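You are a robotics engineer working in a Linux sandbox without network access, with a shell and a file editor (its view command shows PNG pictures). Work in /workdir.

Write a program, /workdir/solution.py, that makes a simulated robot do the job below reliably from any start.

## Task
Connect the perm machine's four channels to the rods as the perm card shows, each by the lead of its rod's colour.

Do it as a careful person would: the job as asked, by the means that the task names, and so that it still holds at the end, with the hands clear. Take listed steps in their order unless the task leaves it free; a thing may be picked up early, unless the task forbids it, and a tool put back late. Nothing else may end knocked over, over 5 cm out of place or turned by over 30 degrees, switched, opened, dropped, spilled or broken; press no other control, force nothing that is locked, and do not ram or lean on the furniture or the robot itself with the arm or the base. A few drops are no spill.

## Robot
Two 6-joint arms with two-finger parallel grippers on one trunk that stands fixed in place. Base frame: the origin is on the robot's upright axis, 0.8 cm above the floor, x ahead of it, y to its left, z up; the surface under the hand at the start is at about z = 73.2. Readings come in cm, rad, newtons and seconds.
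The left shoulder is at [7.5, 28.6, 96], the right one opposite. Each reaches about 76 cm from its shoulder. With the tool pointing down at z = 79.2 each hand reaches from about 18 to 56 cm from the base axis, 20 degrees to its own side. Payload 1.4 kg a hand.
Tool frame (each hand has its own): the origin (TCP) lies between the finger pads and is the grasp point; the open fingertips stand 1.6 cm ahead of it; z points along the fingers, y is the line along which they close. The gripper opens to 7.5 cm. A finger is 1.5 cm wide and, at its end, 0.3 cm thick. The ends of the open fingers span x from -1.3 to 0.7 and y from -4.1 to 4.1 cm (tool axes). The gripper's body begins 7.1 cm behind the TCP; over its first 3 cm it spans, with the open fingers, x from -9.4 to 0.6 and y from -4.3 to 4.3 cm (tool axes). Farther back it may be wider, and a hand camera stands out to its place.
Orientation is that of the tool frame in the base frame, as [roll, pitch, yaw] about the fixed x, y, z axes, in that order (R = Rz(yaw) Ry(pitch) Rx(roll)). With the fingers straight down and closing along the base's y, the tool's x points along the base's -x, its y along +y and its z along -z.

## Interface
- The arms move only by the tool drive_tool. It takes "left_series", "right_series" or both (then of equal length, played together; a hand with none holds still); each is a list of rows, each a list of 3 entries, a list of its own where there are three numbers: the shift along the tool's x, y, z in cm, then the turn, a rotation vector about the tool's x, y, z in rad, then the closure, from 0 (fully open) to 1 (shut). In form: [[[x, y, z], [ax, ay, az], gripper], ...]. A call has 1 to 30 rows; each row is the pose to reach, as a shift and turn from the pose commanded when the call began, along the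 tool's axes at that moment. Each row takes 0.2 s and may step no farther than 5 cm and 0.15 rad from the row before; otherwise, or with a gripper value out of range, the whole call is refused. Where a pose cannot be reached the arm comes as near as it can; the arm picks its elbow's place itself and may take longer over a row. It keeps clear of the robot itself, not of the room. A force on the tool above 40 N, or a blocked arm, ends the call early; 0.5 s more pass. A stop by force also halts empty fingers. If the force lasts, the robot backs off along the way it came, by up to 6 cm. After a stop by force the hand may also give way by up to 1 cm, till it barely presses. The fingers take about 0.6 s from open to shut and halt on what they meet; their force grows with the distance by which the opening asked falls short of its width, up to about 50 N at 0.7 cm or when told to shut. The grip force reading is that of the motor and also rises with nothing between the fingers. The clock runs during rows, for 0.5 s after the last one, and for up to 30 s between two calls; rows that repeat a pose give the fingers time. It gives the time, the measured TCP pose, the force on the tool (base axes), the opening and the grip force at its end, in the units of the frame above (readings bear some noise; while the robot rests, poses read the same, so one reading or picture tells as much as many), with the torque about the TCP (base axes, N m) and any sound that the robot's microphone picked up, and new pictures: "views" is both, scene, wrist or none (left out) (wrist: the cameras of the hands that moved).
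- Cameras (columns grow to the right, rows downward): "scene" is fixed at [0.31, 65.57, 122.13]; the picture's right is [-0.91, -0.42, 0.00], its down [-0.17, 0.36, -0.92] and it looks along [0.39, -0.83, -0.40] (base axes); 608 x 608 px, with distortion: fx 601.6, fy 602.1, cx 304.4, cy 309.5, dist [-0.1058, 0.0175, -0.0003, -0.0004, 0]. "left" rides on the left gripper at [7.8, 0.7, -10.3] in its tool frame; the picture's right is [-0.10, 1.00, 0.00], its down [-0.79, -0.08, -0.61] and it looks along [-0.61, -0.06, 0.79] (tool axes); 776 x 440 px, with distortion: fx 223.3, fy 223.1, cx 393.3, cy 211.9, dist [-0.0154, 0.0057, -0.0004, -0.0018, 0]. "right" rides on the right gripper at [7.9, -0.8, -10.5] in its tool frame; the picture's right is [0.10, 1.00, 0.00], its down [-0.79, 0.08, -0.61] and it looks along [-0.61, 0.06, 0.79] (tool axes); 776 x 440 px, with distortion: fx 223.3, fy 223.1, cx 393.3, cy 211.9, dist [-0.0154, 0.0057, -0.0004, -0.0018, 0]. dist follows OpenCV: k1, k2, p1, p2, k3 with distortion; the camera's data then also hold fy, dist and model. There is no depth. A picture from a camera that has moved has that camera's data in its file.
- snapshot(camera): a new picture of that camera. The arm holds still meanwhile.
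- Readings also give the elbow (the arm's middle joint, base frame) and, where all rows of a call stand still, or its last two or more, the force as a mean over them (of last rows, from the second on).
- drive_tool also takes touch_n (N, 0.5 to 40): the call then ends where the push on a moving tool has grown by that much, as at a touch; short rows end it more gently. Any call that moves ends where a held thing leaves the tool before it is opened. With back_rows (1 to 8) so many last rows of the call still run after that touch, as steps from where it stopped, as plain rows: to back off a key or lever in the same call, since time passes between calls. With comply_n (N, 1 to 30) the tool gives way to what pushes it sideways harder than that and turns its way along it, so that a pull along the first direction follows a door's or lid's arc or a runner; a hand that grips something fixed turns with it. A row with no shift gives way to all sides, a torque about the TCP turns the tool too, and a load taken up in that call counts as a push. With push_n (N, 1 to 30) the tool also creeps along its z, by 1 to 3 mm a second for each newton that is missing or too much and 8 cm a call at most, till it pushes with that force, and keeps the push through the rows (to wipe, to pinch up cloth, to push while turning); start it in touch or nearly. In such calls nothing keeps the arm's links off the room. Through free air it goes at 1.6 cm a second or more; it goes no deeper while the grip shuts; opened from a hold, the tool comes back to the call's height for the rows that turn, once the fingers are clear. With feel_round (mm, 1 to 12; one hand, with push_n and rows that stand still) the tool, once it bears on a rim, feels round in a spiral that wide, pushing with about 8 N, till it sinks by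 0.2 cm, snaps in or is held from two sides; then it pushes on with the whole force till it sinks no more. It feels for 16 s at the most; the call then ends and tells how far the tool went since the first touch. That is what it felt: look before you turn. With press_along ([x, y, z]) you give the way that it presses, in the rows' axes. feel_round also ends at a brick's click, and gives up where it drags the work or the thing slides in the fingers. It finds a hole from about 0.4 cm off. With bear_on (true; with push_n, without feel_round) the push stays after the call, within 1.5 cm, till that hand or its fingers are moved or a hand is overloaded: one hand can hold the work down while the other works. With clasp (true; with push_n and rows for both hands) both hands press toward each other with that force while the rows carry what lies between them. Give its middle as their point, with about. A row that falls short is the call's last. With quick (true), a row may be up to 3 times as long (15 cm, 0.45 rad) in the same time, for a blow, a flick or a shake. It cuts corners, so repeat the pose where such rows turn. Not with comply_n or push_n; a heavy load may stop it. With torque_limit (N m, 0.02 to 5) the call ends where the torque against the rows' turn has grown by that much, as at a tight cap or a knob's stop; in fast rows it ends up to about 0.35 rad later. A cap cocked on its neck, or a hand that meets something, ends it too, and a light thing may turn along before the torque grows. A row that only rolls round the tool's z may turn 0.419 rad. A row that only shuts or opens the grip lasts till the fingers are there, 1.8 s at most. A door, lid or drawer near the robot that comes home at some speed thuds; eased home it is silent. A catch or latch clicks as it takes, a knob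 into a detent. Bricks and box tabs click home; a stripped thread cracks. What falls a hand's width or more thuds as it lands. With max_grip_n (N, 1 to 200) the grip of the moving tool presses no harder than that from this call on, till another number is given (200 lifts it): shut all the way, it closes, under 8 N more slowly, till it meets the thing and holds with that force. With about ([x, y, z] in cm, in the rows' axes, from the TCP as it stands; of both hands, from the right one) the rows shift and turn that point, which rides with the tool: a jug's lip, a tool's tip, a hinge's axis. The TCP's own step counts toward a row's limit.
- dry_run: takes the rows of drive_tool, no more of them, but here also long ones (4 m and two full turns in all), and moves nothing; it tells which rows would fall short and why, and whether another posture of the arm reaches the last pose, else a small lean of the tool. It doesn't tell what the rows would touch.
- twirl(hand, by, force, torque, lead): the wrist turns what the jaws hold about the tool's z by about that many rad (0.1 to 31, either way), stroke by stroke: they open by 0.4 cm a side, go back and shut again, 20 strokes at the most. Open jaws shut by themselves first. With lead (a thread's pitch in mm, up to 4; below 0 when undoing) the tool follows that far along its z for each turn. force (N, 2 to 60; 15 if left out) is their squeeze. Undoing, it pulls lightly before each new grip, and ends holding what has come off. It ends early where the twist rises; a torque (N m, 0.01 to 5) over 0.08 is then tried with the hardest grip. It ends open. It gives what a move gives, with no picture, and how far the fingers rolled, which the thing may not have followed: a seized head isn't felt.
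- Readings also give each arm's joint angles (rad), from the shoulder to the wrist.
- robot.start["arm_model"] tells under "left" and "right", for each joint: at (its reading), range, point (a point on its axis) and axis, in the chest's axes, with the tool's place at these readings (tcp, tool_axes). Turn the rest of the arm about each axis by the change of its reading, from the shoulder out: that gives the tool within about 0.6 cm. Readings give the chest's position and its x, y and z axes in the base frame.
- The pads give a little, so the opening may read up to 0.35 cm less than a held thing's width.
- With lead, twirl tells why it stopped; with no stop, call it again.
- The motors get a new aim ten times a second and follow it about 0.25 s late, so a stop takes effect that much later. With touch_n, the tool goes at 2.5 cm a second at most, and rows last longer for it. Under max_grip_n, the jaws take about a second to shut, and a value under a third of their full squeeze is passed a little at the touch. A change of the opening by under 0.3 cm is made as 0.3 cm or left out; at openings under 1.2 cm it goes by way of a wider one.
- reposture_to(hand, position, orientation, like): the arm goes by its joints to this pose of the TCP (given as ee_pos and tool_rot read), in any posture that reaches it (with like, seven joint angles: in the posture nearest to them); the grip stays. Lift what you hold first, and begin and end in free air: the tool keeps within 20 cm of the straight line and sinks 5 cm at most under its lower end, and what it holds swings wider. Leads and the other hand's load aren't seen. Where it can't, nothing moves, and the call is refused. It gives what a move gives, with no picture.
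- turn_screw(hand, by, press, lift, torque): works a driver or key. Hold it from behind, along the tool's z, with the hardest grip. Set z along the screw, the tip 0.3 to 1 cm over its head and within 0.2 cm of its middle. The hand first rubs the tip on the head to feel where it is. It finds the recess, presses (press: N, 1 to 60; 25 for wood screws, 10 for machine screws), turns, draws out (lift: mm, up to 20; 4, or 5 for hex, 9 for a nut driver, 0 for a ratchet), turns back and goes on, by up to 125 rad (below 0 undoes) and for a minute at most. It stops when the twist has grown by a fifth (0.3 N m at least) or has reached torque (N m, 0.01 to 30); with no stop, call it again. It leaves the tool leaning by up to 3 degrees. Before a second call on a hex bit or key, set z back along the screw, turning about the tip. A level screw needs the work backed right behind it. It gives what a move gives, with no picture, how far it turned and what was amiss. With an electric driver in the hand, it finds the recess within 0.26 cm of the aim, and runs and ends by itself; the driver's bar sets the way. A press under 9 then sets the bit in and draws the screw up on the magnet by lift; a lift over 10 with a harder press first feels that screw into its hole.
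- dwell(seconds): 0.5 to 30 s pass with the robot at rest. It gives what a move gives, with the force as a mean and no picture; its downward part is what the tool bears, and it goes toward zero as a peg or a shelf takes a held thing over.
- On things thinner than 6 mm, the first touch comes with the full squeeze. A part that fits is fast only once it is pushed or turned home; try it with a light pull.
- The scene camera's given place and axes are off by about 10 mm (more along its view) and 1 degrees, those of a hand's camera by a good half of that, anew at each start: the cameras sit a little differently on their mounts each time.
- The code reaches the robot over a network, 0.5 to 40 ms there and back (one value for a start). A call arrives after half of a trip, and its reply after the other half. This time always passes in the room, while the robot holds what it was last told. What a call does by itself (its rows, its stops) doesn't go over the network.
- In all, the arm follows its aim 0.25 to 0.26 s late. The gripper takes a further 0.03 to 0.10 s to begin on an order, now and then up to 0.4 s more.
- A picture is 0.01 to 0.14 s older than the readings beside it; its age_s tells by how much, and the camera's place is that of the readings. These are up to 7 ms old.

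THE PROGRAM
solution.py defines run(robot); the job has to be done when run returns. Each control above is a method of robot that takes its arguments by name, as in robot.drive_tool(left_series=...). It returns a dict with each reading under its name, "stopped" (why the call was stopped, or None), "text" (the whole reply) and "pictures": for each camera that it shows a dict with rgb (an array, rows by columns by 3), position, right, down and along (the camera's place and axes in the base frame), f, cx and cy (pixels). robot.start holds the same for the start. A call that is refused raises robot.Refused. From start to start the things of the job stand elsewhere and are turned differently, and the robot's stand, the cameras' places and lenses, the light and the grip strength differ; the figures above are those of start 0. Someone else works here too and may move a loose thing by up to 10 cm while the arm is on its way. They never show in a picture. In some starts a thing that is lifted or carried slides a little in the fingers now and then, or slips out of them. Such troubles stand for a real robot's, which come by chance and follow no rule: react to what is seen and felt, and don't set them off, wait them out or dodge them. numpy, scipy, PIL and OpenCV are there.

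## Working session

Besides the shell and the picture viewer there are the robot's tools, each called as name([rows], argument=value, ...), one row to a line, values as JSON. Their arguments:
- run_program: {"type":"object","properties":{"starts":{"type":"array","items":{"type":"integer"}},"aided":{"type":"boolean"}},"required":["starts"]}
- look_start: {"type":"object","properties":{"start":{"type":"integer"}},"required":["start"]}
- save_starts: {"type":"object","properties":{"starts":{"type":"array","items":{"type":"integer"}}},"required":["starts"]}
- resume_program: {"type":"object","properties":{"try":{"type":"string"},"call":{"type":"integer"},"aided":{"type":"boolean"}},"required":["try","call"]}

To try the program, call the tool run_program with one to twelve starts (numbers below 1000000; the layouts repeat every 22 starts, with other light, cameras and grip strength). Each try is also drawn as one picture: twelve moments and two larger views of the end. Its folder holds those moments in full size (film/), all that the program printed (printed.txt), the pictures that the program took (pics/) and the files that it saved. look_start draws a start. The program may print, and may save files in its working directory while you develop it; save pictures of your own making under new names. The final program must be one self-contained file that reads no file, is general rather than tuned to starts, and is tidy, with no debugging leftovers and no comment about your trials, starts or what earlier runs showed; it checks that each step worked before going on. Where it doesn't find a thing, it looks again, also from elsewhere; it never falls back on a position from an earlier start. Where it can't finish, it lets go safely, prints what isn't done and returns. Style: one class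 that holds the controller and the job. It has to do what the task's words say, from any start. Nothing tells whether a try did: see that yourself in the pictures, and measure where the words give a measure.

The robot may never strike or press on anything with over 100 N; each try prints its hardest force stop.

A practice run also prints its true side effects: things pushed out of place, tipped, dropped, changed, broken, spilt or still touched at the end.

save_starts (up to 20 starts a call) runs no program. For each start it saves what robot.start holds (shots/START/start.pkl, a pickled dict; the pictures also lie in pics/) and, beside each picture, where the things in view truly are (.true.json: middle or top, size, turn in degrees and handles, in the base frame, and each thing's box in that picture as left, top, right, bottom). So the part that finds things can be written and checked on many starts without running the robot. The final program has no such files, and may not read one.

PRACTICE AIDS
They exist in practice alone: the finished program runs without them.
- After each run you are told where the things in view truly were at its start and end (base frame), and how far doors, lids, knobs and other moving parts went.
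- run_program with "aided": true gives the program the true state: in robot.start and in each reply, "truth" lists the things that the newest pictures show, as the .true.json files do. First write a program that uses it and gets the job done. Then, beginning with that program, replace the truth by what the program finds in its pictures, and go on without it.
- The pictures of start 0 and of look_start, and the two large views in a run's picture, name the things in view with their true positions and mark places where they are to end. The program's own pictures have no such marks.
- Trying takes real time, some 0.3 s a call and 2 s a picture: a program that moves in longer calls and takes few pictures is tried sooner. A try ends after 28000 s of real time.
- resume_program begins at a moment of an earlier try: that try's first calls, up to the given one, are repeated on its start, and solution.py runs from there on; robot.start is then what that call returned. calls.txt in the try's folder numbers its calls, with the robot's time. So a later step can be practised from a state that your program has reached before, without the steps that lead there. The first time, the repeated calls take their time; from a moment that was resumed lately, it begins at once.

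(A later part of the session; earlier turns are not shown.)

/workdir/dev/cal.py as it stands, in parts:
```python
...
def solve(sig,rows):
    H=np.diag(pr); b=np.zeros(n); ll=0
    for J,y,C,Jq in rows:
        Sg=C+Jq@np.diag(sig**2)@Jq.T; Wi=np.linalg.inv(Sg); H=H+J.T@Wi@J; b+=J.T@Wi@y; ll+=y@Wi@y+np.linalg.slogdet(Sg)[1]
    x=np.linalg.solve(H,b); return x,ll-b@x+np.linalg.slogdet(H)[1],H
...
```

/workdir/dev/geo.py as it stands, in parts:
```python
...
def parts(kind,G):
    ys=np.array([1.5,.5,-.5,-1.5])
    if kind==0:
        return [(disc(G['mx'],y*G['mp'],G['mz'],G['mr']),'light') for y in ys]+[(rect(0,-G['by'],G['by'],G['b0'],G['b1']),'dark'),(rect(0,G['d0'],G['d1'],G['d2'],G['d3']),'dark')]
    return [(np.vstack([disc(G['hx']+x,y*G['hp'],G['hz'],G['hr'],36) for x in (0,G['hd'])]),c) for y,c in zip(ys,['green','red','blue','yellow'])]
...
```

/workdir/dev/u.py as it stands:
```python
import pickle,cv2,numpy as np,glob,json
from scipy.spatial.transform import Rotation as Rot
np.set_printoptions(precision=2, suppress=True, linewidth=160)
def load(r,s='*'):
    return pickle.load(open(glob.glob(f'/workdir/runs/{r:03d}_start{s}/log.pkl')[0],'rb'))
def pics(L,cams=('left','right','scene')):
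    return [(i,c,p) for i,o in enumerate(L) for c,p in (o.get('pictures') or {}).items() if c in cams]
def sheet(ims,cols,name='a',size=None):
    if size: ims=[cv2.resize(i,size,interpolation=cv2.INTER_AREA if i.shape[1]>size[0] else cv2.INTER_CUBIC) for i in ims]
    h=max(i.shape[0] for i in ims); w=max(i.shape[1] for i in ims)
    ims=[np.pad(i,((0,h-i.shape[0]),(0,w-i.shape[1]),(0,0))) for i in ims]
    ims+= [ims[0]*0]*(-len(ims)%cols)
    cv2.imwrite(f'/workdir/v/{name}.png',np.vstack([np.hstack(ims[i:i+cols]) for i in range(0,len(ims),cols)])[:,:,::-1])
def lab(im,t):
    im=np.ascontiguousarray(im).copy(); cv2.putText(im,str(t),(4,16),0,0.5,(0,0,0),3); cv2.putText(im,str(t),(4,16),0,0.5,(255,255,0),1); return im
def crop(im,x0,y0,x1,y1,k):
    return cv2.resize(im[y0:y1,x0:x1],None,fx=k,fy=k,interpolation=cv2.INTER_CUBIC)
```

```bash
mkdir -p /workdir/src; cd /workdir/src; cat > 00_head.py <<'EOF'
"""Wire the perm machine's four channels to the rods as the perm card shows.

Lengths are in cm. A pose is (origin, axes). The hand frame sits at the TCP with z from the
fingertips to the wrist and x away from the camera. The machine's and the holder's frames sit
under the middle of their fronts with x along the sockets; a plug's sits in the middle of its
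body with x along its pin.

One Kalman filter holds the arms' joint errors, the camera mounts, the table's height and the
poses of the things. It is fed by fitting the things' outlines to the hand cameras' pictures.
"""
import itertools
from types import SimpleNamespace

import cv2
import numpy as np
from scipy import ndimage
from scipy.spatial.transform import Rotation

SIDE = {"left": 1, "right": -1}
COLOURS = ("red", "green", "blue", "yellow")
TONES = {"light": (.33, .33, .33), "dark": (-.33, -.33, -.33), "red": (.8, -1., 0.),
         "green": (-.9, 1., 0.), "blue": (-.8, 0., 1.), "yellow": (.35, .45, -1.)}
UNITS = ("machine", "holder")

# The parts.
UNIT_HEIGHT = {"machine": 11.7, "holder": 6.7}
UNIT_WIDTH, UNIT_DEPTH = 21., 12.
SOCKETS = np.array([(0, y, 3.6) for y in (7.2, 2.4, -2.4, -7.2)])
RING_RADIUS, CAP_RADIUS, CAP_DEPTH = .81, 1.59, 1.31
BAND = ((-9.97, 9.97), (1.44, 6.17))
DISPLAY = ((-9.44, -2.10), (7.45, 10.43))
PLUG_HALF = np.array([1.4, .7, .7])
PLUG_ROUNDING, PIN, BOOT, CORD = .2, 1.4, 1., 42.

# The hand. FINGER_EDGE is a finger's outline as its camera sees it, y from the pad outward.
TOOL_TO_HAND = np.diag([-1., 1., -1.])
FINGER_EDGE = np.array([(-.65, 2.26, 5.4), (-.63, 2.18, 4.62), (-.63, .68, 1.02), (-.64, .21, -1.63),
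                        (-.54, -.03, -1.76), (.68, -.07, -1.56), (3.97, .09, 2.2)])
FULL_OPENING = 7.5

# The arm, from the shoulder out.
JOINTS = [0, 1, 3, 4, 5, 6]
STIFFNESS = np.array([80., 80., 80., 10., 10., 10.])
FLEX = np.array([.001, .001, .001, .009, .009, .009])
PLAY = np.array([.0035, .0015, .001, .0015, .0025, .0025])

# Where each quantity lies in the filter's state.
SLOTS = {name: slice(6 * i, 6 * i + 6) for i, name in enumerate(
    [(kind, hand) for hand in SIDE for kind in ("offset", "play", "mount")]
    + ["machine", "holder", "plug", "held"])}
TABLE = 6 * len(SLOTS)
UP = np.array([0., 0., 1.])


def turn(vector):
    return cv2.Rodrigues(np.array(vector, float))[0]


def turn_vector(axes):
    return Rotation.from_matrix(axes).as_rotvec()


def axes_of(yaw, pitch=0., roll=0.):
    return turn([0, 0, yaw]) @ turn([0, pitch, 0]) @ turn([roll, 0, 0])


def compose(a, b):
    return a[0] + a[1] @ b[0], a[1] @ b[1]


def invert(a):
    return -a[1].T @ a[0], a[1].T


def place(pose, points):
    return np.asarray(points, float) @ pose[1].T + pose[0]


def lattice(*axes):
    return np.array(list(itertools.product(*axes)), float)


def norm(vectors):
    return np.linalg.norm(vectors, axis=-1)


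def disc(centre, radius):
    angles = np.linspace(0, 2 * np.pi, 32, endpoint=False)
    return centre + radius * np.c_[0 * angles, np.cos(angles), np.sin(angles)]


def rounded_box(half, radius):
    ways = lattice(*[(0, .5, 1)] * 3)
    ways = ways[ways.max(1) == 1]
    corner = half - radius + radius * ways / norm(ways)[:, None]
    return np.vstack([corner * signs for signs in lattice(*[(-1, 1)] * 3)])


def sample(image, pixels):
    pixels = np.asarray(pixels, np.float32)
    grid = pixels.reshape(-1, *pixels.shape[-2:])
    values = cv2.remap(image, grid[..., 0], grid[..., 1], cv2.INTER_LINEAR)
    return values.reshape(pixels.shape[:-1] + image.shape[2:])


PLUG_BODY = rounded_box(PLUG_HALF, PLUG_ROUNDING)
PLUG_BOOT = np.vstack([disc([-PLUG_HALF[0], 0, 0], .42), disc([-PLUG_HALF[0] - BOOT, 0, 0], .3)])
PIN_TIP = np.array([PLUG_HALF[0] + PIN, 0, 0])


class PermJob:
    """The controller and the job."""

    def __init__(self, robot):
        self.robot = robot
        self.reading = robot.start
        self.arms = {hand: self.build_arm(hand) for hand in SIDE}
        self.state = np.zeros(TABLE + 1)
        self.covariance = np.zeros((TABLE + 1, TABLE + 1))
        self.state[TABLE], self.covariance[TABLE, TABLE] = 74., 1.5 ** 2
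        for hand in SIDE:
            self.assume(("offset", hand), 0, [.02, .03, .03, .045, .04, .06])
            self.assume(("play", hand), 0, PLAY)
            self.assume(("mount", hand), 0, [.4, .4, .8, .008, .008, .008])
        self.known = set()
        self.card = None
        self.rods = None
        self.seated = {}
        self.holding = None

EOF
cat > 10_arm.py <<'EOF'
    # ------------------------------------------------------------------ kinematics

    def build_arm(self, hand):
        start = self.robot.start
        model, picture = start["arm_model"][hand], start["pictures"][hand]
        chest = np.array(start["chest position"], float)
        axes = np.array(model["axis"], float)[JOINTS]
        tool = Rotation.from_matrix(np.array(model["tool_axes"]).T).as_matrix()
        rest = chest + model["tcp"], tool @ TOOL_TO_HAND
        lens = np.array([picture[way] for way in ("right", "down", "along")]).T
        camera = np.array(picture["position"], float), Rotation.from_matrix(lens).as_matrix()
        angles = np.array(model["at"], float)[JOINTS]
        return SimpleNamespace(
            zero=angles, rest=rest, limits=np.array(model["range"], float)[JOINTS].T,
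            points=chest + np.array(model["point"])[JOINTS], axes=axes / norm(axes)[:, None],
            camera=compose(invert(rest), camera), command=angles.copy(), closure=0.,
            sag=np.zeros(6), friction=np.array([.008, .018, .016, .013, .014, .008]))

    def links(self, hand, angles):
        """The hand's pose, and a point on each joint's axis and its direction."""
        arm = self.arms[hand]
        moved, points, axes = (np.zeros(3), np.eye(3)), [], []
        for point, axis, change in zip(arm.points, arm.axes, angles - arm.zero):
            points.append(moved[0] + moved[1] @ point)
            axes.append(moved[1] @ axis)
            step = turn(axis * change)
            moved = compose(moved, (point - step @ point, step))
        return compose(moved, arm.rest), np.array(points), np.array(axes)

    def jacobian(self, hand, angles, at=(0, 0, 0)):
        pose, points, axes = self.links(hand, angles)
        return np.vstack([np.cross(axes, place(pose, at) - points).T, axes.T])

    def motors(self, hand):
        return np.array(self.reading[hand + "_joint angles"], float)[JOINTS]

    def droop(self, hand, angles):
        """How far each joint bends past its motor under the arm's weight."""
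        pose, points, axes = self.links(hand, angles)
        masses = np.array([0, 1.5, 1., .45, .4, .75])
        middles = np.vstack([(points[:-1] + points[1:]) / 2, place(pose, [4, 0, 9])])
        return FLEX * [-.0981 * masses[i:] @ np.cross(axes[i], middles[i:] - points[i])[:, 2]
                       for i in range(6)]

    def joint_error(self, hand, state):
        return state[SLOTS["offset", hand]] + state[SLOTS["play", hand]]

    def true_angles(self, hand, motors=None):
        motors = self.motors(hand) if motors is None else motors
        return motors + self.droop(hand, motors) + self.joint_error(hand, self.state)

    def hand_pose(self, hand, motors=None):
        return self.links(hand, self.true_angles(hand, motors))[0]

    def reach(self, hand, pose, seed=None, margin=.04):
        """Motor angles that truly put the hand at a pose, or None."""
        arm = self.arms[hand]
        if seed is None:
            outward = pose[0] - arm.points[0]
            bearing = np.arctan2(outward[1], outward[0])
            across = axes_of(-bearing) @ pose[1][:, 1]
            roll = np.arctan2(-across[0], across[1])
            seed = np.array([-SIDE[hand] * bearing, .7, 1.8, .3, 1.57, SIDE[hand] * roll])
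        low, high = arm.limits[0] + margin, arm.limits[1] - margin
        motors = np.clip(seed, low, high)
        error = self.true_angles(hand, motors) - motors
        for _ in range(16):
            at, points, axes = self.links(hand, motors + error)
            miss = np.r_[pose[0] - at[0], 20 * turn_vector(pose[1] @ at[1].T)]
            if norm(miss) < .005:
                return motors
            slopes = np.c_[np.cross(axes, at[0] - points), 20 * axes]
            step = np.linalg.solve(slopes @ slopes.T + .1 * np.eye(6), slopes @ miss)
            motors = np.clip(motors + step * min(1, .5 / abs(step).max()), low, high)
        return None

    # ------------------------------------------------------------------ motion

    def take(self, reply):
        """Keep a reply's readings; a joint that has moved may lie anywhere in its play."""
        before = {hand: self.motors(hand) for hand in SIDE}
        self.reading = reply
        for hand in SIDE:
            kept = np.exp(-abs(self.motors(hand) - before[hand]) / .01 - .02)
            slot = SLOTS["play", hand]
            self.state[slot] *= kept
            self.covariance[slot] *= kept[:, None]
            self.covariance[:, slot] *= kept
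            self.loosen(("play", hand), PLAY * np.sqrt(1 - kept ** 2))

    def drive(self, hand, commands, hold=0):
        """Send joint commands, one a row. False if the robot cut them short."""
        arm = self.arms[hand]
        rows, last = [], arm.command
        for command in list(commands) + [commands[-1]] * hold:
            shift, axes = compose(invert(self.links(hand, last)[0]), self.links(hand, command)[0])
            count = int(max(norm(shift) / 4.5, norm(turn_vector(axes)) / .135)) + 1
            rows += list(np.linspace(last, command, count + 1)[1:])
            last = command
        while rows:
            origin, series = invert(self.links(hand, arm.command)[0]), []
            while rows and len(series) < 30 and (not series or norm(series[-1][1]) < 2.5):
                arm.command = rows.pop(0)
                shift, axes = compose(origin, self.links(hand, arm.command)[0])
                series.append([(TOOL_TO_HAND @ shift).tolist(),
                               (TOOL_TO_HAND @ turn_vector(axes)).tolist(), arm.closure])
            self.take(self.robot.drive_tool(**{hand + "_series": series}))
            if self.reading["stopped"] or "out of reach" in self.reading["text"]:
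                arm.command = self.motors(hand)
                return False
        return True

    def follow(self, hand, path, hold=4, learn=True):
        """Take the motors along a path, leading each by its friction."""
        arm = self.arms[hand]
        last, way, commands = self.motors(hand), np.zeros(6), []
        run = np.zeros(6)
        for angles in path:
            step = angles - last
            run = np.where(step * run > 0, run + step, np.where(step == 0, run, step))
            way = np.clip(way + step / .0015, -1, 1)
            commands.append(angles + arm.sag + way * arm.friction)
            last = angles
        if not self.drive(hand, commands, hold):
            return False
        if learn and hold:
            short = np.clip(last - self.motors(hand), -.008, .008) * (abs(run) > .02)
            arm.sag += .2 * short
            arm.friction = np.clip(arm.friction + .2 * short * way, .002, .06)
        return True

    def line(self, hand, start, pose, speed):
        """Motor angles along a straight line that eases to its end, or None."""
        begin = self.hand_pose(hand, start)
        shift, spin = pose[0] - begin[0], turn_vector(pose[1] @ begin[1].T)
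        count = int(max(norm(shift) / (.2 * speed), norm(spin) / .09)) + 2
        path = [start]
        for part in np.sin(np.linspace(0, np.pi / 2, count + 1)[1:]):
            path.append(self.reach(hand, (begin[0] + part * shift, turn(part * spin) @ begin[1]), path[-1], .01))
            if path[-1] is None:
                return None
        return path[1:]

    def slide(self, hand, pose, speed=6., hold=4, learn=True):
        path = self.line(hand, self.motors(hand), pose, speed)
        return path is not None and self.follow(hand, path, hold, learn)

    @staticmethod
    def swing(start, goal):
        count = int(abs(goal - start).max() / .08) + 3
        return [start + part * (goal - start) for part in np.sin(np.linspace(0, np.pi / 2, count)[1:]) ** 2]

    def set_opening(self, hand, opening, hold=4):
        self.arms[hand].closure = float(1 - opening / FULL_OPENING)
        return self.drive(hand, [self.arms[hand].command], hold)

    def opening(self, hand):
        return self.reading[hand + "_width"]

EOF
cat > 20_filter.py <<'EOF'
    # ------------------------------------------------------------------ the filter

    def assume(self, name, values, spread):
        slot = SLOTS[name]
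        self.state[slot] = values
        self.covariance[slot] = 0
        self.covariance[:, slot] = 0
        self.loosen(name, spread)

    def loosen(self, name, spread):
        self.covariance[SLOTS[name], SLOTS[name]] += np.diag(np.square(spread))

    def assume_pose(self, name, pose, spread):
        origin = pose[0] - (0 if name == "held" else self.state[TABLE] * UP)
        self.assume(name, np.r_[origin, Rotation.from_matrix(pose[1]).as_euler("ZYX")], spread)

    def pose(self, name, state=None):
        """A thing's pose in the base frame; that of the held plug in the hand frame."""
        state = self.state if state is None else state
        values = state[SLOTS[name]]
        return values[:3] + (0 if name == "held" else state[TABLE] * UP), axes_of(*values[3:])

    def camera(self, shot, frame=None, state=None):
        """The pose of a shot's camera in a thing's frame, the hand's, or the base frame."""
        state = self.state if state is None else state
        mount = state[SLOTS["mount", shot.hand]]
        pose = compose(self.arms[shot.hand].camera, (mount[:3], turn(mount[3:])))
        if frame not in ("hand", "held"):
            pose = compose(self.links(shot.hand, shot.angles + self.joint_error(shot.hand, state))[0], pose)
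        return pose if frame in (None, "hand") else compose(invert(self.pose(frame, state)), pose)

    def sensitivity(self, shot, frame, state):
        """How the camera shifts and turns in that frame with each entry of the state."""
        origin, axes = self.camera(shot, frame, state)
        slopes = np.zeros((6, len(state)))
        names = [("mount", shot.hand)] + [frame] * (frame != "hand")
        if frame not in ("hand", "held"):
            names.append(("offset", shot.hand))
        for i in np.r_[(TABLE, *(SLOTS[name] for name in names))]:
            moved = self.camera(shot, frame, state + 1e-5 * (np.arange(len(state)) == i))
            spin = moved[1] @ axes.T
            slopes[:, i] = np.r_[moved[0] - origin, spin[2, 1], spin[0, 2], spin[1, 0]] / 1e-5
        slopes[:, SLOTS["play", shot.hand]] = slopes[:, SLOTS["offset", shot.hand]]
        return slopes

    def correct(self, shot, frame, state, points, normals, offsets, weights):
        """One Kalman step on how far model points lie off in the picture, along their normals."""
        camera = self.camera(shot, frame, state)
        here = self.project(shot, camera, points)
        pull = np.stack([((self.project(shot, camera, points + 1e-3 * way) - here) * normals).sum(1) / 1e-3
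                         for way in np.eye(3)], 1)
        rows = -np.c_[pull, np.cross(points - camera[0], pull)]
        slopes = self.sensitivity(shot, frame, state)
        information = rows.T @ (rows * weights[:, None]) @ slopes
        spread = self.covariance @ slopes.T
        gain = spread @ np.linalg.inv(np.eye(6) + information @ spread)
        covariance = self.covariance - gain @ information @ self.covariance
        change = gain @ (rows.T @ (weights * offsets) + information @ (state - self.state))
        moved = slopes @ change
        surprise = moved @ np.linalg.solve(slopes @ spread + 1e-10 * np.eye(6), moved)
        return self.state + change, (covariance + covariance.T) / 2, surprise

    def fit(self, shot, frame, state=None, radii=(5, 4, 3, 2, 2)):
        """Fit a thing's outlines to a shot's edges; nothing is kept until the fit is accepted."""
        state = self.state if state is None else state
        result = SimpleNamespace(match=0., surprise=0., count=0)
        for radius in radii:
            camera = self.camera(shot, frame, state)
            points, normals, tones, noise = self.outlines(shot, frame, state)
            if len(points) < 12:
                return SimpleNamespace(match=0., surprise=0., count=0)
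            offsets, found = self.find_edges(shot, self.project(shot, camera, points), normals, tones, radius)
            weights = found / (1 + (offsets / (.45 * radius)) ** 2) ** 2 / noise ** 2
            state, covariance, surprise = self.correct(shot, frame, state, points, normals, offsets, weights)
            result = SimpleNamespace(state=state, covariance=covariance, surprise=surprise, count=len(points),
                                     match=np.mean(found & (abs(offsets) < 1.)))
        return result

    def accept(self, result, match=.65, surprise=40):
        if result.match < match or result.surprise > surprise:
            return False
        self.state, self.covariance = result.state, result.covariance
        return True

EOF
cat > 30_pictures.py <<'EOF'
    # ------------------------------------------------------------------ pictures

    def look(self, hand):
        """A new picture, white-balanced on the grey gripper."""
        picture = self.robot.snapshot(camera=hand)["pictures"][hand]
        motors = self.motors(hand)
        shot = SimpleNamespace(
            hand=hand, angles=motors + self.droop(hand, motors), opening=self.opening(hand),
            rgb=np.asarray(picture["rgb"], np.float32), holding=self.holding == hand,
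            focal=np.array([picture["f"], picture.get("fy", picture["f"])]),
            centre=np.array([picture["cx"], picture["cy"]]), dist=np.array(picture.get("dist", np.zeros(5))))
        housing = lattice([-.6], np.linspace(-2.5, 2.5, 30), np.linspace(6.5, 8, 10))
        grey = sample(shot.rgb, self.project(shot, self.camera(shot, "hand"), housing)).mean(0) + 1
        shot.rgb = shot.rgb * np.clip(grey.mean() / grey, .75, 1.35).astype(np.float32)
        return shot

    @staticmethod
    def project(shot, camera, points):
        seen = (points - camera[0]) @ camera[1]
        depth = np.maximum(seen[..., 2], .3)
        x, y = seen[..., 0] / depth, seen[..., 1] / depth
        k1, k2, p1, p2, k3 = shot.dist
        square = np.minimum(x * x + y * y, 6)
        gain = 1 + square * (k1 + square * (k2 + square * k3)) + np.clip(2 * (p1 * y + p2 * x), -.1, .1)
        return np.stack([x * gain + p2 * square, y * gain + p1 * square], -1) * shot.focal + shot.centre

    @staticmethod
    def colour_masks(rgb):
        hue, strength, value = np.moveaxis(cv2.cvtColor(rgb.astype(np.float32), cv2.COLOR_RGB2HSV), -1, 0)
        lit = value > 28
        return {"red": lit & (strength > .52) & ((hue < 14) | (hue > 335)),
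                "yellow": lit & (strength > .58) & (hue > 30) & (hue < 66),
                "green": lit & (strength > .33) & (hue > 85) & (hue < 165),
                "blue": lit & (strength > .42) & (hue > 200) & (hue < 245)}

    def clear_view(self, shot, frame=None, state=None, units=False):
        """Where the view of a thing isn't blocked by the hand, by plugs or by the units."""
        solids = []
        if frame != "hand":
            camera, half = self.camera(shot, "hand", state), shot.opening / 2
            wide = max(4.5, half + 2.3)
            solids += [(camera, lattice((-.7, 9.4), (-wide, wide), (5.2, 7))),
                       (camera, lattice((0, 9.4), (-4.5, 4.5), (6, 12)))]
            if frame != "held":
                finger = np.vstack([FINGER_EDGE, [(7, 0, 5.4), (-.6, 0, 5.4), (-.6, 0, 1)]]) + [0, half, 0]
                solids += [(camera, finger[part] * [1, side, 1]) for side in (1, -1)
                           for part in ([0, 1, 2, 6, 7, 8, 9], [2, 3, 4, 5, 6, 9])]
        if frame in ("plug", "held"):
            camera = self.camera(shot, frame, state)
            if camera[0][0] < 0:
                solids.append((camera, PLUG_BOOT))
        elif frame != "hand":
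            cameras = [self.camera(shot, "held", state)] * shot.holding
            cameras += [compose(invert(self.seat(index)), self.camera(shot, unit, state))
                        for unit, index in self.seated]
            solids += [(camera, part) for camera in cameras for part in (PLUG_BODY, PLUG_BOOT)]
        if units:
            solids += [(self.camera(shot, unit, state), self.unit_box(unit)) for unit in self.known]
        clear = np.ones(shot.rgb.shape[:2], np.uint8)
        for camera, points in solids:
            points = points[(points - camera[0]) @ camera[1][:, 2] > .5]
            if len(points) > 2:
                cv2.fillConvexPoly(clear, cv2.convexHull(np.int32(self.project(shot, camera, points).round())), 0)
        return cv2.erode(clear, np.ones((5, 5), np.uint8)).astype(np.float32)

    @staticmethod
    def seat(index, gap=0.):
        """The pose, in its unit, of a plug that lacks `gap` of being home."""
        return SOCKETS[index] - [PLUG_HALF[0] + gap, 0, 0], np.eye(3)

    @staticmethod
    def unit_box(unit):
        return lattice((0, UNIT_DEPTH), (-UNIT_WIDTH / 2, UNIT_WIDTH / 2), (0, UNIT_HEIGHT[unit]))

    def shapes(self, shot, frame, camera):
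        """A thing's outlines as (corner points, tone inside, error of an edge in pixels)."""
        if frame == "hand":
            edge = FINGER_EDGE + [0, shot.opening / 2, 0]
            return [(edge[::-1], "dark", 1.2), (edge * [1, -1, 1], "dark", 1.2)]
        if frame == "machine":
            solids = [(disc(socket, RING_RADIUS), "light", .6) for socket in SOCKETS]
            solids += [(lattice([0], *panel), "dark", .8) for panel in (BAND, DISPLAY)]
        elif frame == "holder":
            solids = [(np.vstack([disc(socket + [x, 0, 0], CAP_RADIUS) for x in (0, CAP_DEPTH)]), colour, 1.)
                      for socket, colour in zip(SOCKETS, self.rods)]
        else:
            solids = [(PLUG_BODY, self.colour, .9)]
        shapes = []
        for points, tone, noise in solids:
            rim = cv2.convexHull(np.float32(self.project(shot, camera, points)), returnPoints=False).ravel()
            shapes.append((points[np.r_[rim, rim[0]]], tone, noise))
        return shapes

    def outlines(self, shot, frame, state):
        """The visible points of those outlines, with their outward normals, tones and errors."""
        camera = self.camera(shot, frame, state)
        rows = []
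        for corners, tone, noise in self.shapes(shot, frame, camera):
            run = np.r_[0, np.cumsum(norm(np.diff(self.project(shot, camera, corners), axis=0)))]
            stops = np.linspace(1, run[-1] - 1, int(np.clip(run[-1] / 2, 16, 150)))
            before, points, after = (np.stack([np.interp(stops + step, run, c) for c in corners.T], 1)
                                     for step in (-.7, 0, .7))
            along = self.project(shot, camera, after) - self.project(shot, camera, before)
            normals = along[:, ::-1] * [1, -1] / (norm(along)[:, None] + 1e-9)
            rows.append(np.c_[points, normals, np.tile([*TONES[tone], noise], (len(points), 1))])
        rows = np.vstack(rows)
        rows = rows[sample(self.clear_view(shot, frame, state), self.project(shot, camera, rows[:, :3])) > .99]
        return rows[:, :3], rows[:, 3:5], rows[:, 5:8], rows[:, 8]

    @staticmethod
    def find_edges(shot, pixels, normals, tones, radius):
        """How far along each normal the tone drops most steeply, and whether it drops at all."""
        steps = np.arange(-radius - 2, radius + 2.1, .5)
        profiles = sample(shot.rgb, pixels[:, None] + steps[:, None] * normals[:, None])
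        drops = -2 * ndimage.gaussian_filter1d((profiles * tones[:, None]).sum(2), 1.6, order=1, mode="nearest")
        peaks = (drops == ndimage.maximum_filter1d(drops, 3)) & (abs(steps) <= radius + .5)
        scores = peaks * drops * np.exp(-.5 * (steps / radius) ** 2)
        best = np.clip(scores.argmax(1), 1, len(steps) - 2)
        before, top, after = (drops[np.arange(len(best)), best + step] for step in (-1, 0, 1))
        offsets = steps[best] + .25 * (before - after) / np.minimum(before - 2 * top + after, -1e-6)
        found = (scores.max(1) > 0) & (top > 2.5)
        return np.where(found, offsets, 0), found

    def best_shift(self, shot, frame, shifts, gap=2.5):
        """The shift of a thing, in its own frame, that puts its outlines on the most contrast."""
        points, normals, tones, _ = self.outlines(shot, frame, self.state)
        if not len(points):
            return np.zeros(3)
        few = slice(None, None, len(points) // 60 + 1)
        pixels = self.project(shot, self.camera(shot, frame), points[few] + shifts[:, None])
        smooth = cv2.GaussianBlur(shot.rgb, (0, 0), gap / 2)
        step = sample(smooth, pixels - gap * normals[few]) - sample(smooth, pixels + gap * normals[few])
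        return shifts[np.tanh((step * tones[few]).sum(2) / 50).mean(1).argmax()]

    def calibrate_mount(self, shot):
        """Find how the camera sits on the hand from the open fingers."""
        lens = self.arms[shot.hand].camera[1]
        across = np.arange(-1.6, 1.61, .2)
        shift = self.best_shift(shot, "hand", lattice(across, across, np.arange(-3, 3.1, .3)) @ lens.T, 3)
        guess = self.state.copy()
        guess[SLOTS["mount", shot.hand]][:3] -= shift @ lens
        return self.accept(self.fit(shot, "hand", guess), .8)

    # ------------------------------------------------------------------ machine, holder and card

    @staticmethod
    def front_pattern(unit, scale):
        """What a unit's front looks like, and the unit's points at the pattern's corners."""
        top = 11. if unit == "machine" else 6.2
        y, z = np.meshgrid(np.arange(10.3, -10.31, -1 / scale), np.arange(top, .6, -1 / scale))
        aside = abs(y[..., None] - SOCKETS[:, 1]).min(-1)
        radius = np.hypot(aside, z - SOCKETS[0, 2])
        pattern = 1. * (radius < CAP_RADIUS)
        if unit == "machine":
            pattern = np.ones_like(y)
            for (ys, zs), shade in ((BAND, .45), (DISPLAY, .15), (((0, 9.8), (7.3, 10.5)), .8)):
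                pattern[(y > ys[0]) & (y < ys[1]) & (z > zs[0]) & (z < zs[1])] = shade
            pattern[(aside < .4) & (z > 4.4) & (z < 5.9)] = .7
            pattern[radius < RING_RADIUS] = .9
        corners = lattice([0], y[0, [0, -1]], z[[0, -1], 0])
        return cv2.GaussianBlur(pattern.astype(np.float32), (0, 0), .6), corners

    def search_unit(self, shot, unit):
        """Find a unit anywhere before the robot by the pattern of its front."""
        scale = 2.5
        pattern, corners = self.front_pattern(unit, scale)
        masks = self.colour_masks(shot.rgb)
        image = shot.rgb.mean(2) if unit == "machine" else sum(masks.values()).astype(np.float32)
        image = cv2.GaussianBlur(image, (0, 0), 1)
        camera = self.camera(shot)
        y, z = np.meshgrid(np.arange(42, -42, -1 / scale), np.arange(19, -8, -1 / scale))
        spots = np.int32(lattice((0, pattern.shape[1] - 1), (0, pattern.shape[0] - 1)))
        hits = []
        for distance, yaw, roll in lattice(15 * 1.06 ** np.arange(22), (-.2, 0, .2), np.arange(-2, 3) * .06):
            middle = np.array([camera[0][0] + distance, camera[0][1], self.state[TABLE]])
            plane = place((middle, axes_of(yaw, 0, roll)), np.stack([0 * y, y, z], -1))
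            scores = cv2.matchTemplate(sample(image, self.project(shot, camera, plane)), pattern,
                                       cv2.TM_CCOEFF_NORMED)
            row, column = np.unravel_index(scores.argmax(), scores.shape)
            hits.append((scores[row, column], yaw, plane[row + spots[:, 1], column + spots[:, 0]]))
        saved = self.state.copy(), self.covariance.copy(), self.rods
        for _, yaw, spanned in sorted(hits, key=lambda hit: -hit[0])[:6]:
            self.assume(unit, [*spanned.mean(0)[:2], .02, yaw, 0, 0], [8, 8, .1, .3, .012, .01])
            pixels, guess = self.project(shot, camera, spanned), self.state
            for _ in range(4):
                miss = pixels - self.project(shot, self.camera(shot, unit, guess), corners)
                guess = self.correct(shot, unit, guess, np.repeat(corners, 2, 0), np.tile(np.eye(2), (4, 1)),
                                     miss.ravel(), np.full(8, .15))[0]
            if unit == "holder" and saved[2] is None:
                caps = self.project(shot, self.camera(shot, unit, guess), np.array([disc(s, 1) for s in SOCKETS]))
                shares = np.array([sample(np.float32(masks[colour]), caps).mean(1) for colour in COLOURS])
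                self.rods = [COLOURS[i] for i in shares.argmax(0)]
                if len(set(self.rods)) < 4:
                    continue
            result = self.fit(shot, unit, guess, (7, 6, 5, 4, 3, 2, 2))
            if result.count > 60 and self.accept(result, .75):
                self.known.add(unit)
                return True
        self.state, self.covariance, self.rods = saved
        return False

    def track_unit(self, shot, unit):
        """Refine a unit's pose, if it shows where it is thought to be."""
        if unit not in self.known:
            return False
        result = self.fit(shot, unit)
        return result.count > 40 and self.accept(result, .7)

EOF
cd ../dev; cat > off.py <<'EOF'
from u import *
import types,time
def module():
    m=types.ModuleType('sol'); exec(compile(''.join(open(f).read() for f in sorted(glob.glob('/workdir/src/[0-9]*.py'))),'sol','exec'),m.__dict__); return m
S=module()
class Fake:
    def __init__(s,start): s.start=start
    def snapshot(s,camera): return s.now
def overlay(job,shot,frame,state=None,k=4,pad=15):
    state=job.state if state is None else state
    P,n,t,_=job.outlines(shot,frame,state); uv=job.project(shot,job.camera(shot,frame,state),P)
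    if not len(uv): uv=np.array([[388,200.]])
    x0,y0=np.maximum(uv.min(0)-pad,0).astype(int); x1,y1=(uv.max(0)+pad).astype(int)
    im=crop(np.clip(shot.rgb,0,255).astype(np.uint8),x0,y0,x1,y1,k)
    for u in uv: cv2.circle(im,tuple(((u-[x0,y0]+.5)*k).astype(int)),1,(255,0,255),-1)
    return im[::-1,::-1]
EOF
cat > t1.py <<'EOF'
from off import *
import sys
for s in (0,3,13):
    L=load(6,s); r=Fake(L[0]); job=S.PermJob(r); shots=[]
    order=[(4,'left'),(23,'right')]+[(i,h) for i,h,p in pics(L,('left','right')) if i not in (0,1,2,4,23)]
    for n,(i,h) in enumerate(order):
        job.take(L[i]); r.now=L[i]; shot=job.look(h); t=time.time(); o=[]
        if n<2:
            o.append(job.calibrate_mount(shot))
            for u in S.UNITS: o.append(job.search_unit(shot,u))
            print(o,round(time.time()-t,1),job.rods)
        else:
            for u in S.UNITS:
                f=job.fit(shot,u); o.append((f.count,round(float(f.match),2),round(f.surprise))); job.track_unit(shot,u)
            if s==0: print(i,o,end=' ')
        shots.append((i,shot,job.state.copy()))
    print(); print(job.state[-1],[(job.pose(u)[0]+job.pose(u)[1]@[6,0,0],np.degrees(job.state[S.SLOTS[u]][3:])) for u in S.UNITS]); print(job.state[:6]*1000,job.state[18:24]*1000)
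EOF
python3 t1.py
```

```text
[True, True, False] 1.0 None
[True, True, False] 1.0 NoneTraceback (most recent call last):
  File "/workdir/dev/t1.py", line 14, in <module>
    f=job.fit(shot,u); o.append((f.count,round(float(f.match),2),round(f.surprise))); job.track_unit(shot,u)
  File "sol", line 358, in fit
  File "sol", line 471, in outlines
  File "sol", line 458, in shapes
TypeError: 'NoneType' object is not iterable
```

```bash
cd /workdir/dev; cat > t2.py <<'EOF'
from off import *
ims=[]
for s in (0,3,13):
    L=load(6,s); r=Fake(L[0]); job=S.PermJob(r)
    for i,h in [(4,'left'),(23,'right')]:
        job.take(L[i]); r.now=L[i]; shot=job.look(h); job.calibrate_mount(shot)
        im=np.clip(shot.rgb,0,255).astype(np.uint8)
        for c,m in job.colour_masks(shot.rgb).items(): im[m]={'red':(255,0,0),'green':(0,255,0),'blue':(0,0,255),'yellow':(255,255,0)}[c]
        cv2.drawContours(im,cv2.findContours((job.clear_view(shot)<.5).astype(np.uint8),cv2.RETR_LIST,1)[0],-1,(0,255,255),1)
        ims.append(im[::-1,::-1])
sheet(ims,2)
EOF
python3 t2.py
```

```text
(no output)
```

View /workdir/v/a.png

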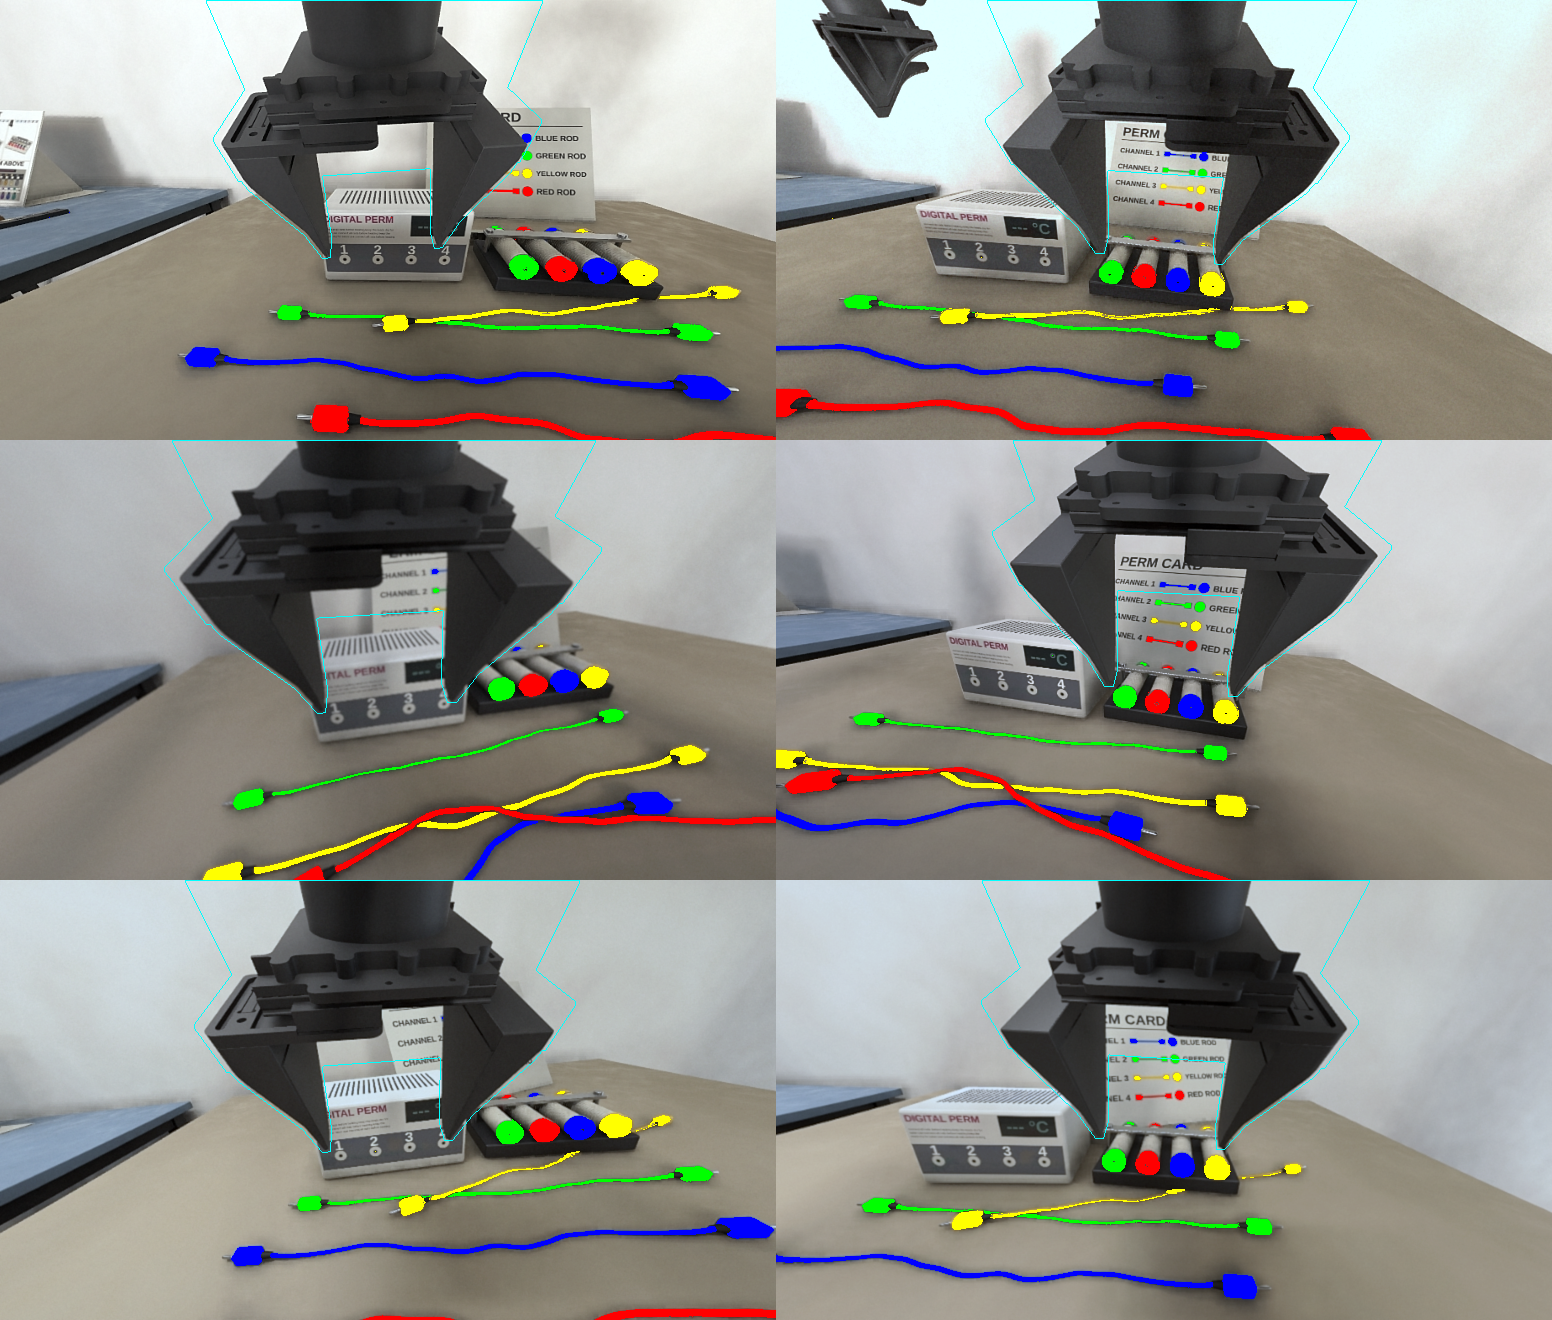

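```bash
cd /workdir/dev; cat > ed.py <<'EOF'
import glob
def rep(old,new,count=1):
    hits=[f for f in sorted(glob.glob('/workdir/src/[0-9]*.py')) if old in open(f).read()]
    assert len(hits)==1 or (count==0 and hits),('files',hits,old[:60])
    for f in hits:
        s=open(f).read()
        assert count==0 or s.count(old)==count,(s.count(old),old[:60])
        open(f,'w').write(s.replace(old,new))
def method(name,text):
    import re
    hits=[f for f in sorted(glob.glob('/workdir/src/[0-9]*.py')) if f'    def {name}(' in open(f).read()]
    assert len(hits)==1,(name,hits)
    s=open(hits[0]).read()
    m=re.search(r'(    @staticmethod\n)?    def '+name+r'\(.*?\n(?=    def |    @|    # ---|\Z)',s,re.S)
    open(hits[0],'w').write(s[:m.start()]+(text.strip('\n')+'\n\n' if text.strip() else '')+s[m.end():])
EOF
python3 - <<'EOF'
from ed import *
rep("""image = shot.rgb.mean(2) if unit""","""image = shot.rgb.mean(2) / 128 if unit""")
rep("""        hits = []
""","""        grain = np.float32(np.indices(y.shape).sum(0) % 2 * .1)  # keeps blank areas from correlating
        hits = []
""")
rep("""self.project(shot, camera, plane)), pattern,""","""self.project(shot, camera, plane)) + grain, pattern,""")
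rep("""            solids += [(camera, lattice((-.7, 9.4), (-wide, wide), (5.2, 7))),
                       (camera, lattice((0, 9.4), (-4.5, 4.5), (6, 12)))]""","""            solids += [(camera, lattice((-.7, 1.2), (-wide, wide), (5.2, 6))),
                       (camera, lattice((0, 6), (-4.5, 4.5), (6, 12)))]""")
EOF
python3 t1.py
```

```text
[True, True, True] 1.0 ['green', 'red', 'blue', 'yellow']
[True, True, True] 0.9 ['green', 'red', 'blue', 'yellow']
5 [(300, 0.55, 9), (199, 0.12, 2)] 6 [(355, 0.55, 5), (264, 0.1, 6)] 7 [(377, 0.56, 6), (293, 0.1, 5)] 8 [(316, 0.51, 11), (259, 0.08, 2)] 9 [(290, 0.44, 10), (282, 0.13, 0)] 10 [(306, 0.49, 13), (229, 0.11, 0)] 11 [(256, 0.18, 0), (264, 0.08, 0)] 12 [(239, 0.44, 9), (284, 0.11, 1)] 13 [(134, 0.4, 13), (170, 0.05, 0)] 14 [(24, 0.33, 1), (183, 0.05, 1)] 15 [(242, 0.27, 2), (112, 0.11, 1)] 16 [(255, 0.28, 6), (303, 0.08, 0)] 17 [(252, 0.17, 6), (280, 0.04, 0)] 18 [(252, 0.19, 4), (277, 0.05, 0)] 19 [(75, 0.57, 3), (311, 0.01, 0)] 20 [(285, 0.2, 1), (105, 0.08, 0)] 21 [(226, 0.24, 2), (87, 0.21, 1)] 24 [(304, 1.0, 1), (175, 0.9, 1)] 25 [(342, 1.0, 2), (227, 0.9, 1)] 26 [(362, 1.0, 1), (252, 0.9, 0)] 27 [(347, 1.0, 2), (221, 0.91, 0)] 28 [(356, 1.0, 2), (194, 0.88, 0)] 29 [(355, 1.0, 1), (230, 0.9, 0)] 30 [(318, 1.0, 2), (177, 0.83, 1)] 31 [(350, 1.0, 1), (188, 0.85, 0)] 32 [(277, 0.99, 2), (74, 0.95, 1)] 33 [(253, 1.0, 1), (12, 1.0, 0)] 34 [(211, 0.99, 1), (138, 0.86, 1)] 35 [(367, 1.0, 7), (149, 0.92, 1)] 36 [(311, 1.0, 6), (135, 0.81, 1)] 37 [(320, 1.0, 14), (119, 0.8, 1)] 38 [(319, 1.0, 3), (67, 0.91, 0)] 39 [(279, 0.99, 0), (154, 0.92, 0)] 40 [(228, 0.97, 2), (103, 0.91, 0)] 42 [(254, 0.98, 6), (0, 0.0, 0)] 43 [(291, 0.67, 4), (0, 0.0, 0)] 44 [(210, 0.7, 6), (0, 0.0, 0)] 
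73.21781661198244 [(array([53.27,  2.6 , 73.1 ]), array([ 9.28,  0.32, -0.1 ])), (array([ 54.45, -22.69,  73.34]), array([ 4.66, -0.04, -0.23]))]
[  0.12   8.54   0.83 -49.41 -23.65  50.19] [  3.56   0.28  -2.07 -27.67  40.13  -8.58]
[True, True, True] 0.9 ['green', 'red', 'blue', 'yellow']
[True, True, True] 0.9 ['green', 'red', 'blue', 'yellow']

74.08967842617017 [(array([56.52,  7.65, 74.11]), array([-0.8 ,  0.1 ,  0.02])), (array([ 57.22, -15.73,  74.15]), array([-1.29, -0.38,  0.05]))]
[ -0.27   0.34   3.35  44.2    5.96 -31.34] [ -6.71  -7.87   4.46 -40.5   -0.24 -66.29]
[True, True, True] 1.0 ['green', 'red', 'blue', 'yellow']
[True, True, True] 1.0 ['green', 'red', 'blue', 'yellow']

74.13195416189156 [(array([62.14, -5.32, 73.98]), array([-2.94,  1.03,  0.02])), (array([ 59.77, -29.89,  74.14]), array([-9.44,  1.35, -0.39]))]
[-14.87   8.92  -1.67  13.27   9.16  -1.42] [ 19.44   0.95   7.17 -50.65   1.94  11.51]
```

```bash
cd /workdir/dev; cat > t2.py <<'EOF'
from off import *
ims=[]
L=load(6,0); r=Fake(L[0]); job=S.PermJob(r)
acc=job.accept
def a2(f,*a,**k):
    ok=acc(f,*a,**k); print('  fit',f.count,f.match,f.surprise,ok,job.state[:6]*1000,job.state[12:18],job.state[-1]); return ok
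job.accept=a2
for i,h in [(4,'left'),(23,'right')]:
    job.take(L[i]); r.now=L[i]; shot=job.look(h); job.calibrate_mount(shot)
    for u in S.UNITS: job.search_unit(shot,u); ims.append(overlay(job,shot,u,k=3))
sheet(ims,4)
EOF
python3 t2.py
```

```text
  fit 211 0.8436018957345972 2.9805139765188495 True [0. 0. 0. 0. 0. 0.] [ 0.01  0.02 -1.27  0.   -0.    0.  ] 74.0000000015315
  fit 243 1.0 1.6503428189465565 True [ -0.23 -10.36 -10.66 -28.09 -27.5   35.82] [ 0.01  0.03 -1.27  0.   -0.    0.  ] 74.17784087120944
  fit 181 0.9171270718232044 0.19606861339128348 True [ -0.17 -10.39 -10.27 -28.66 -24.51  34.66] [ 0.01  0.03 -1.27  0.   -0.    0.  ] 74.22595653834088
  fit 227 0.9030837004405287 0.9375733212660723 True [ -0.17 -10.39 -10.27 -28.66 -24.51  34.66] [ 0.01  0.03 -1.27  0.   -0.    0.  ] 74.22595653776354
  fit 285 0.9929824561403509 1.2821837364260842 True [ -0.06  -3.07  -5.98 -36.69 -24.18  40.67] [ 0.01  0.02 -1.27  0.   -0.    0.  ] 73.83584195593711
  fit 150 0.9333333333333333 0.19198040943796946 True [ -0.05  -2.7   -5.76 -37.1  -24.16  40.97] [ 0.01  0.02 -1.27  0.   -0.    0.  ] 73.81613720668061
```

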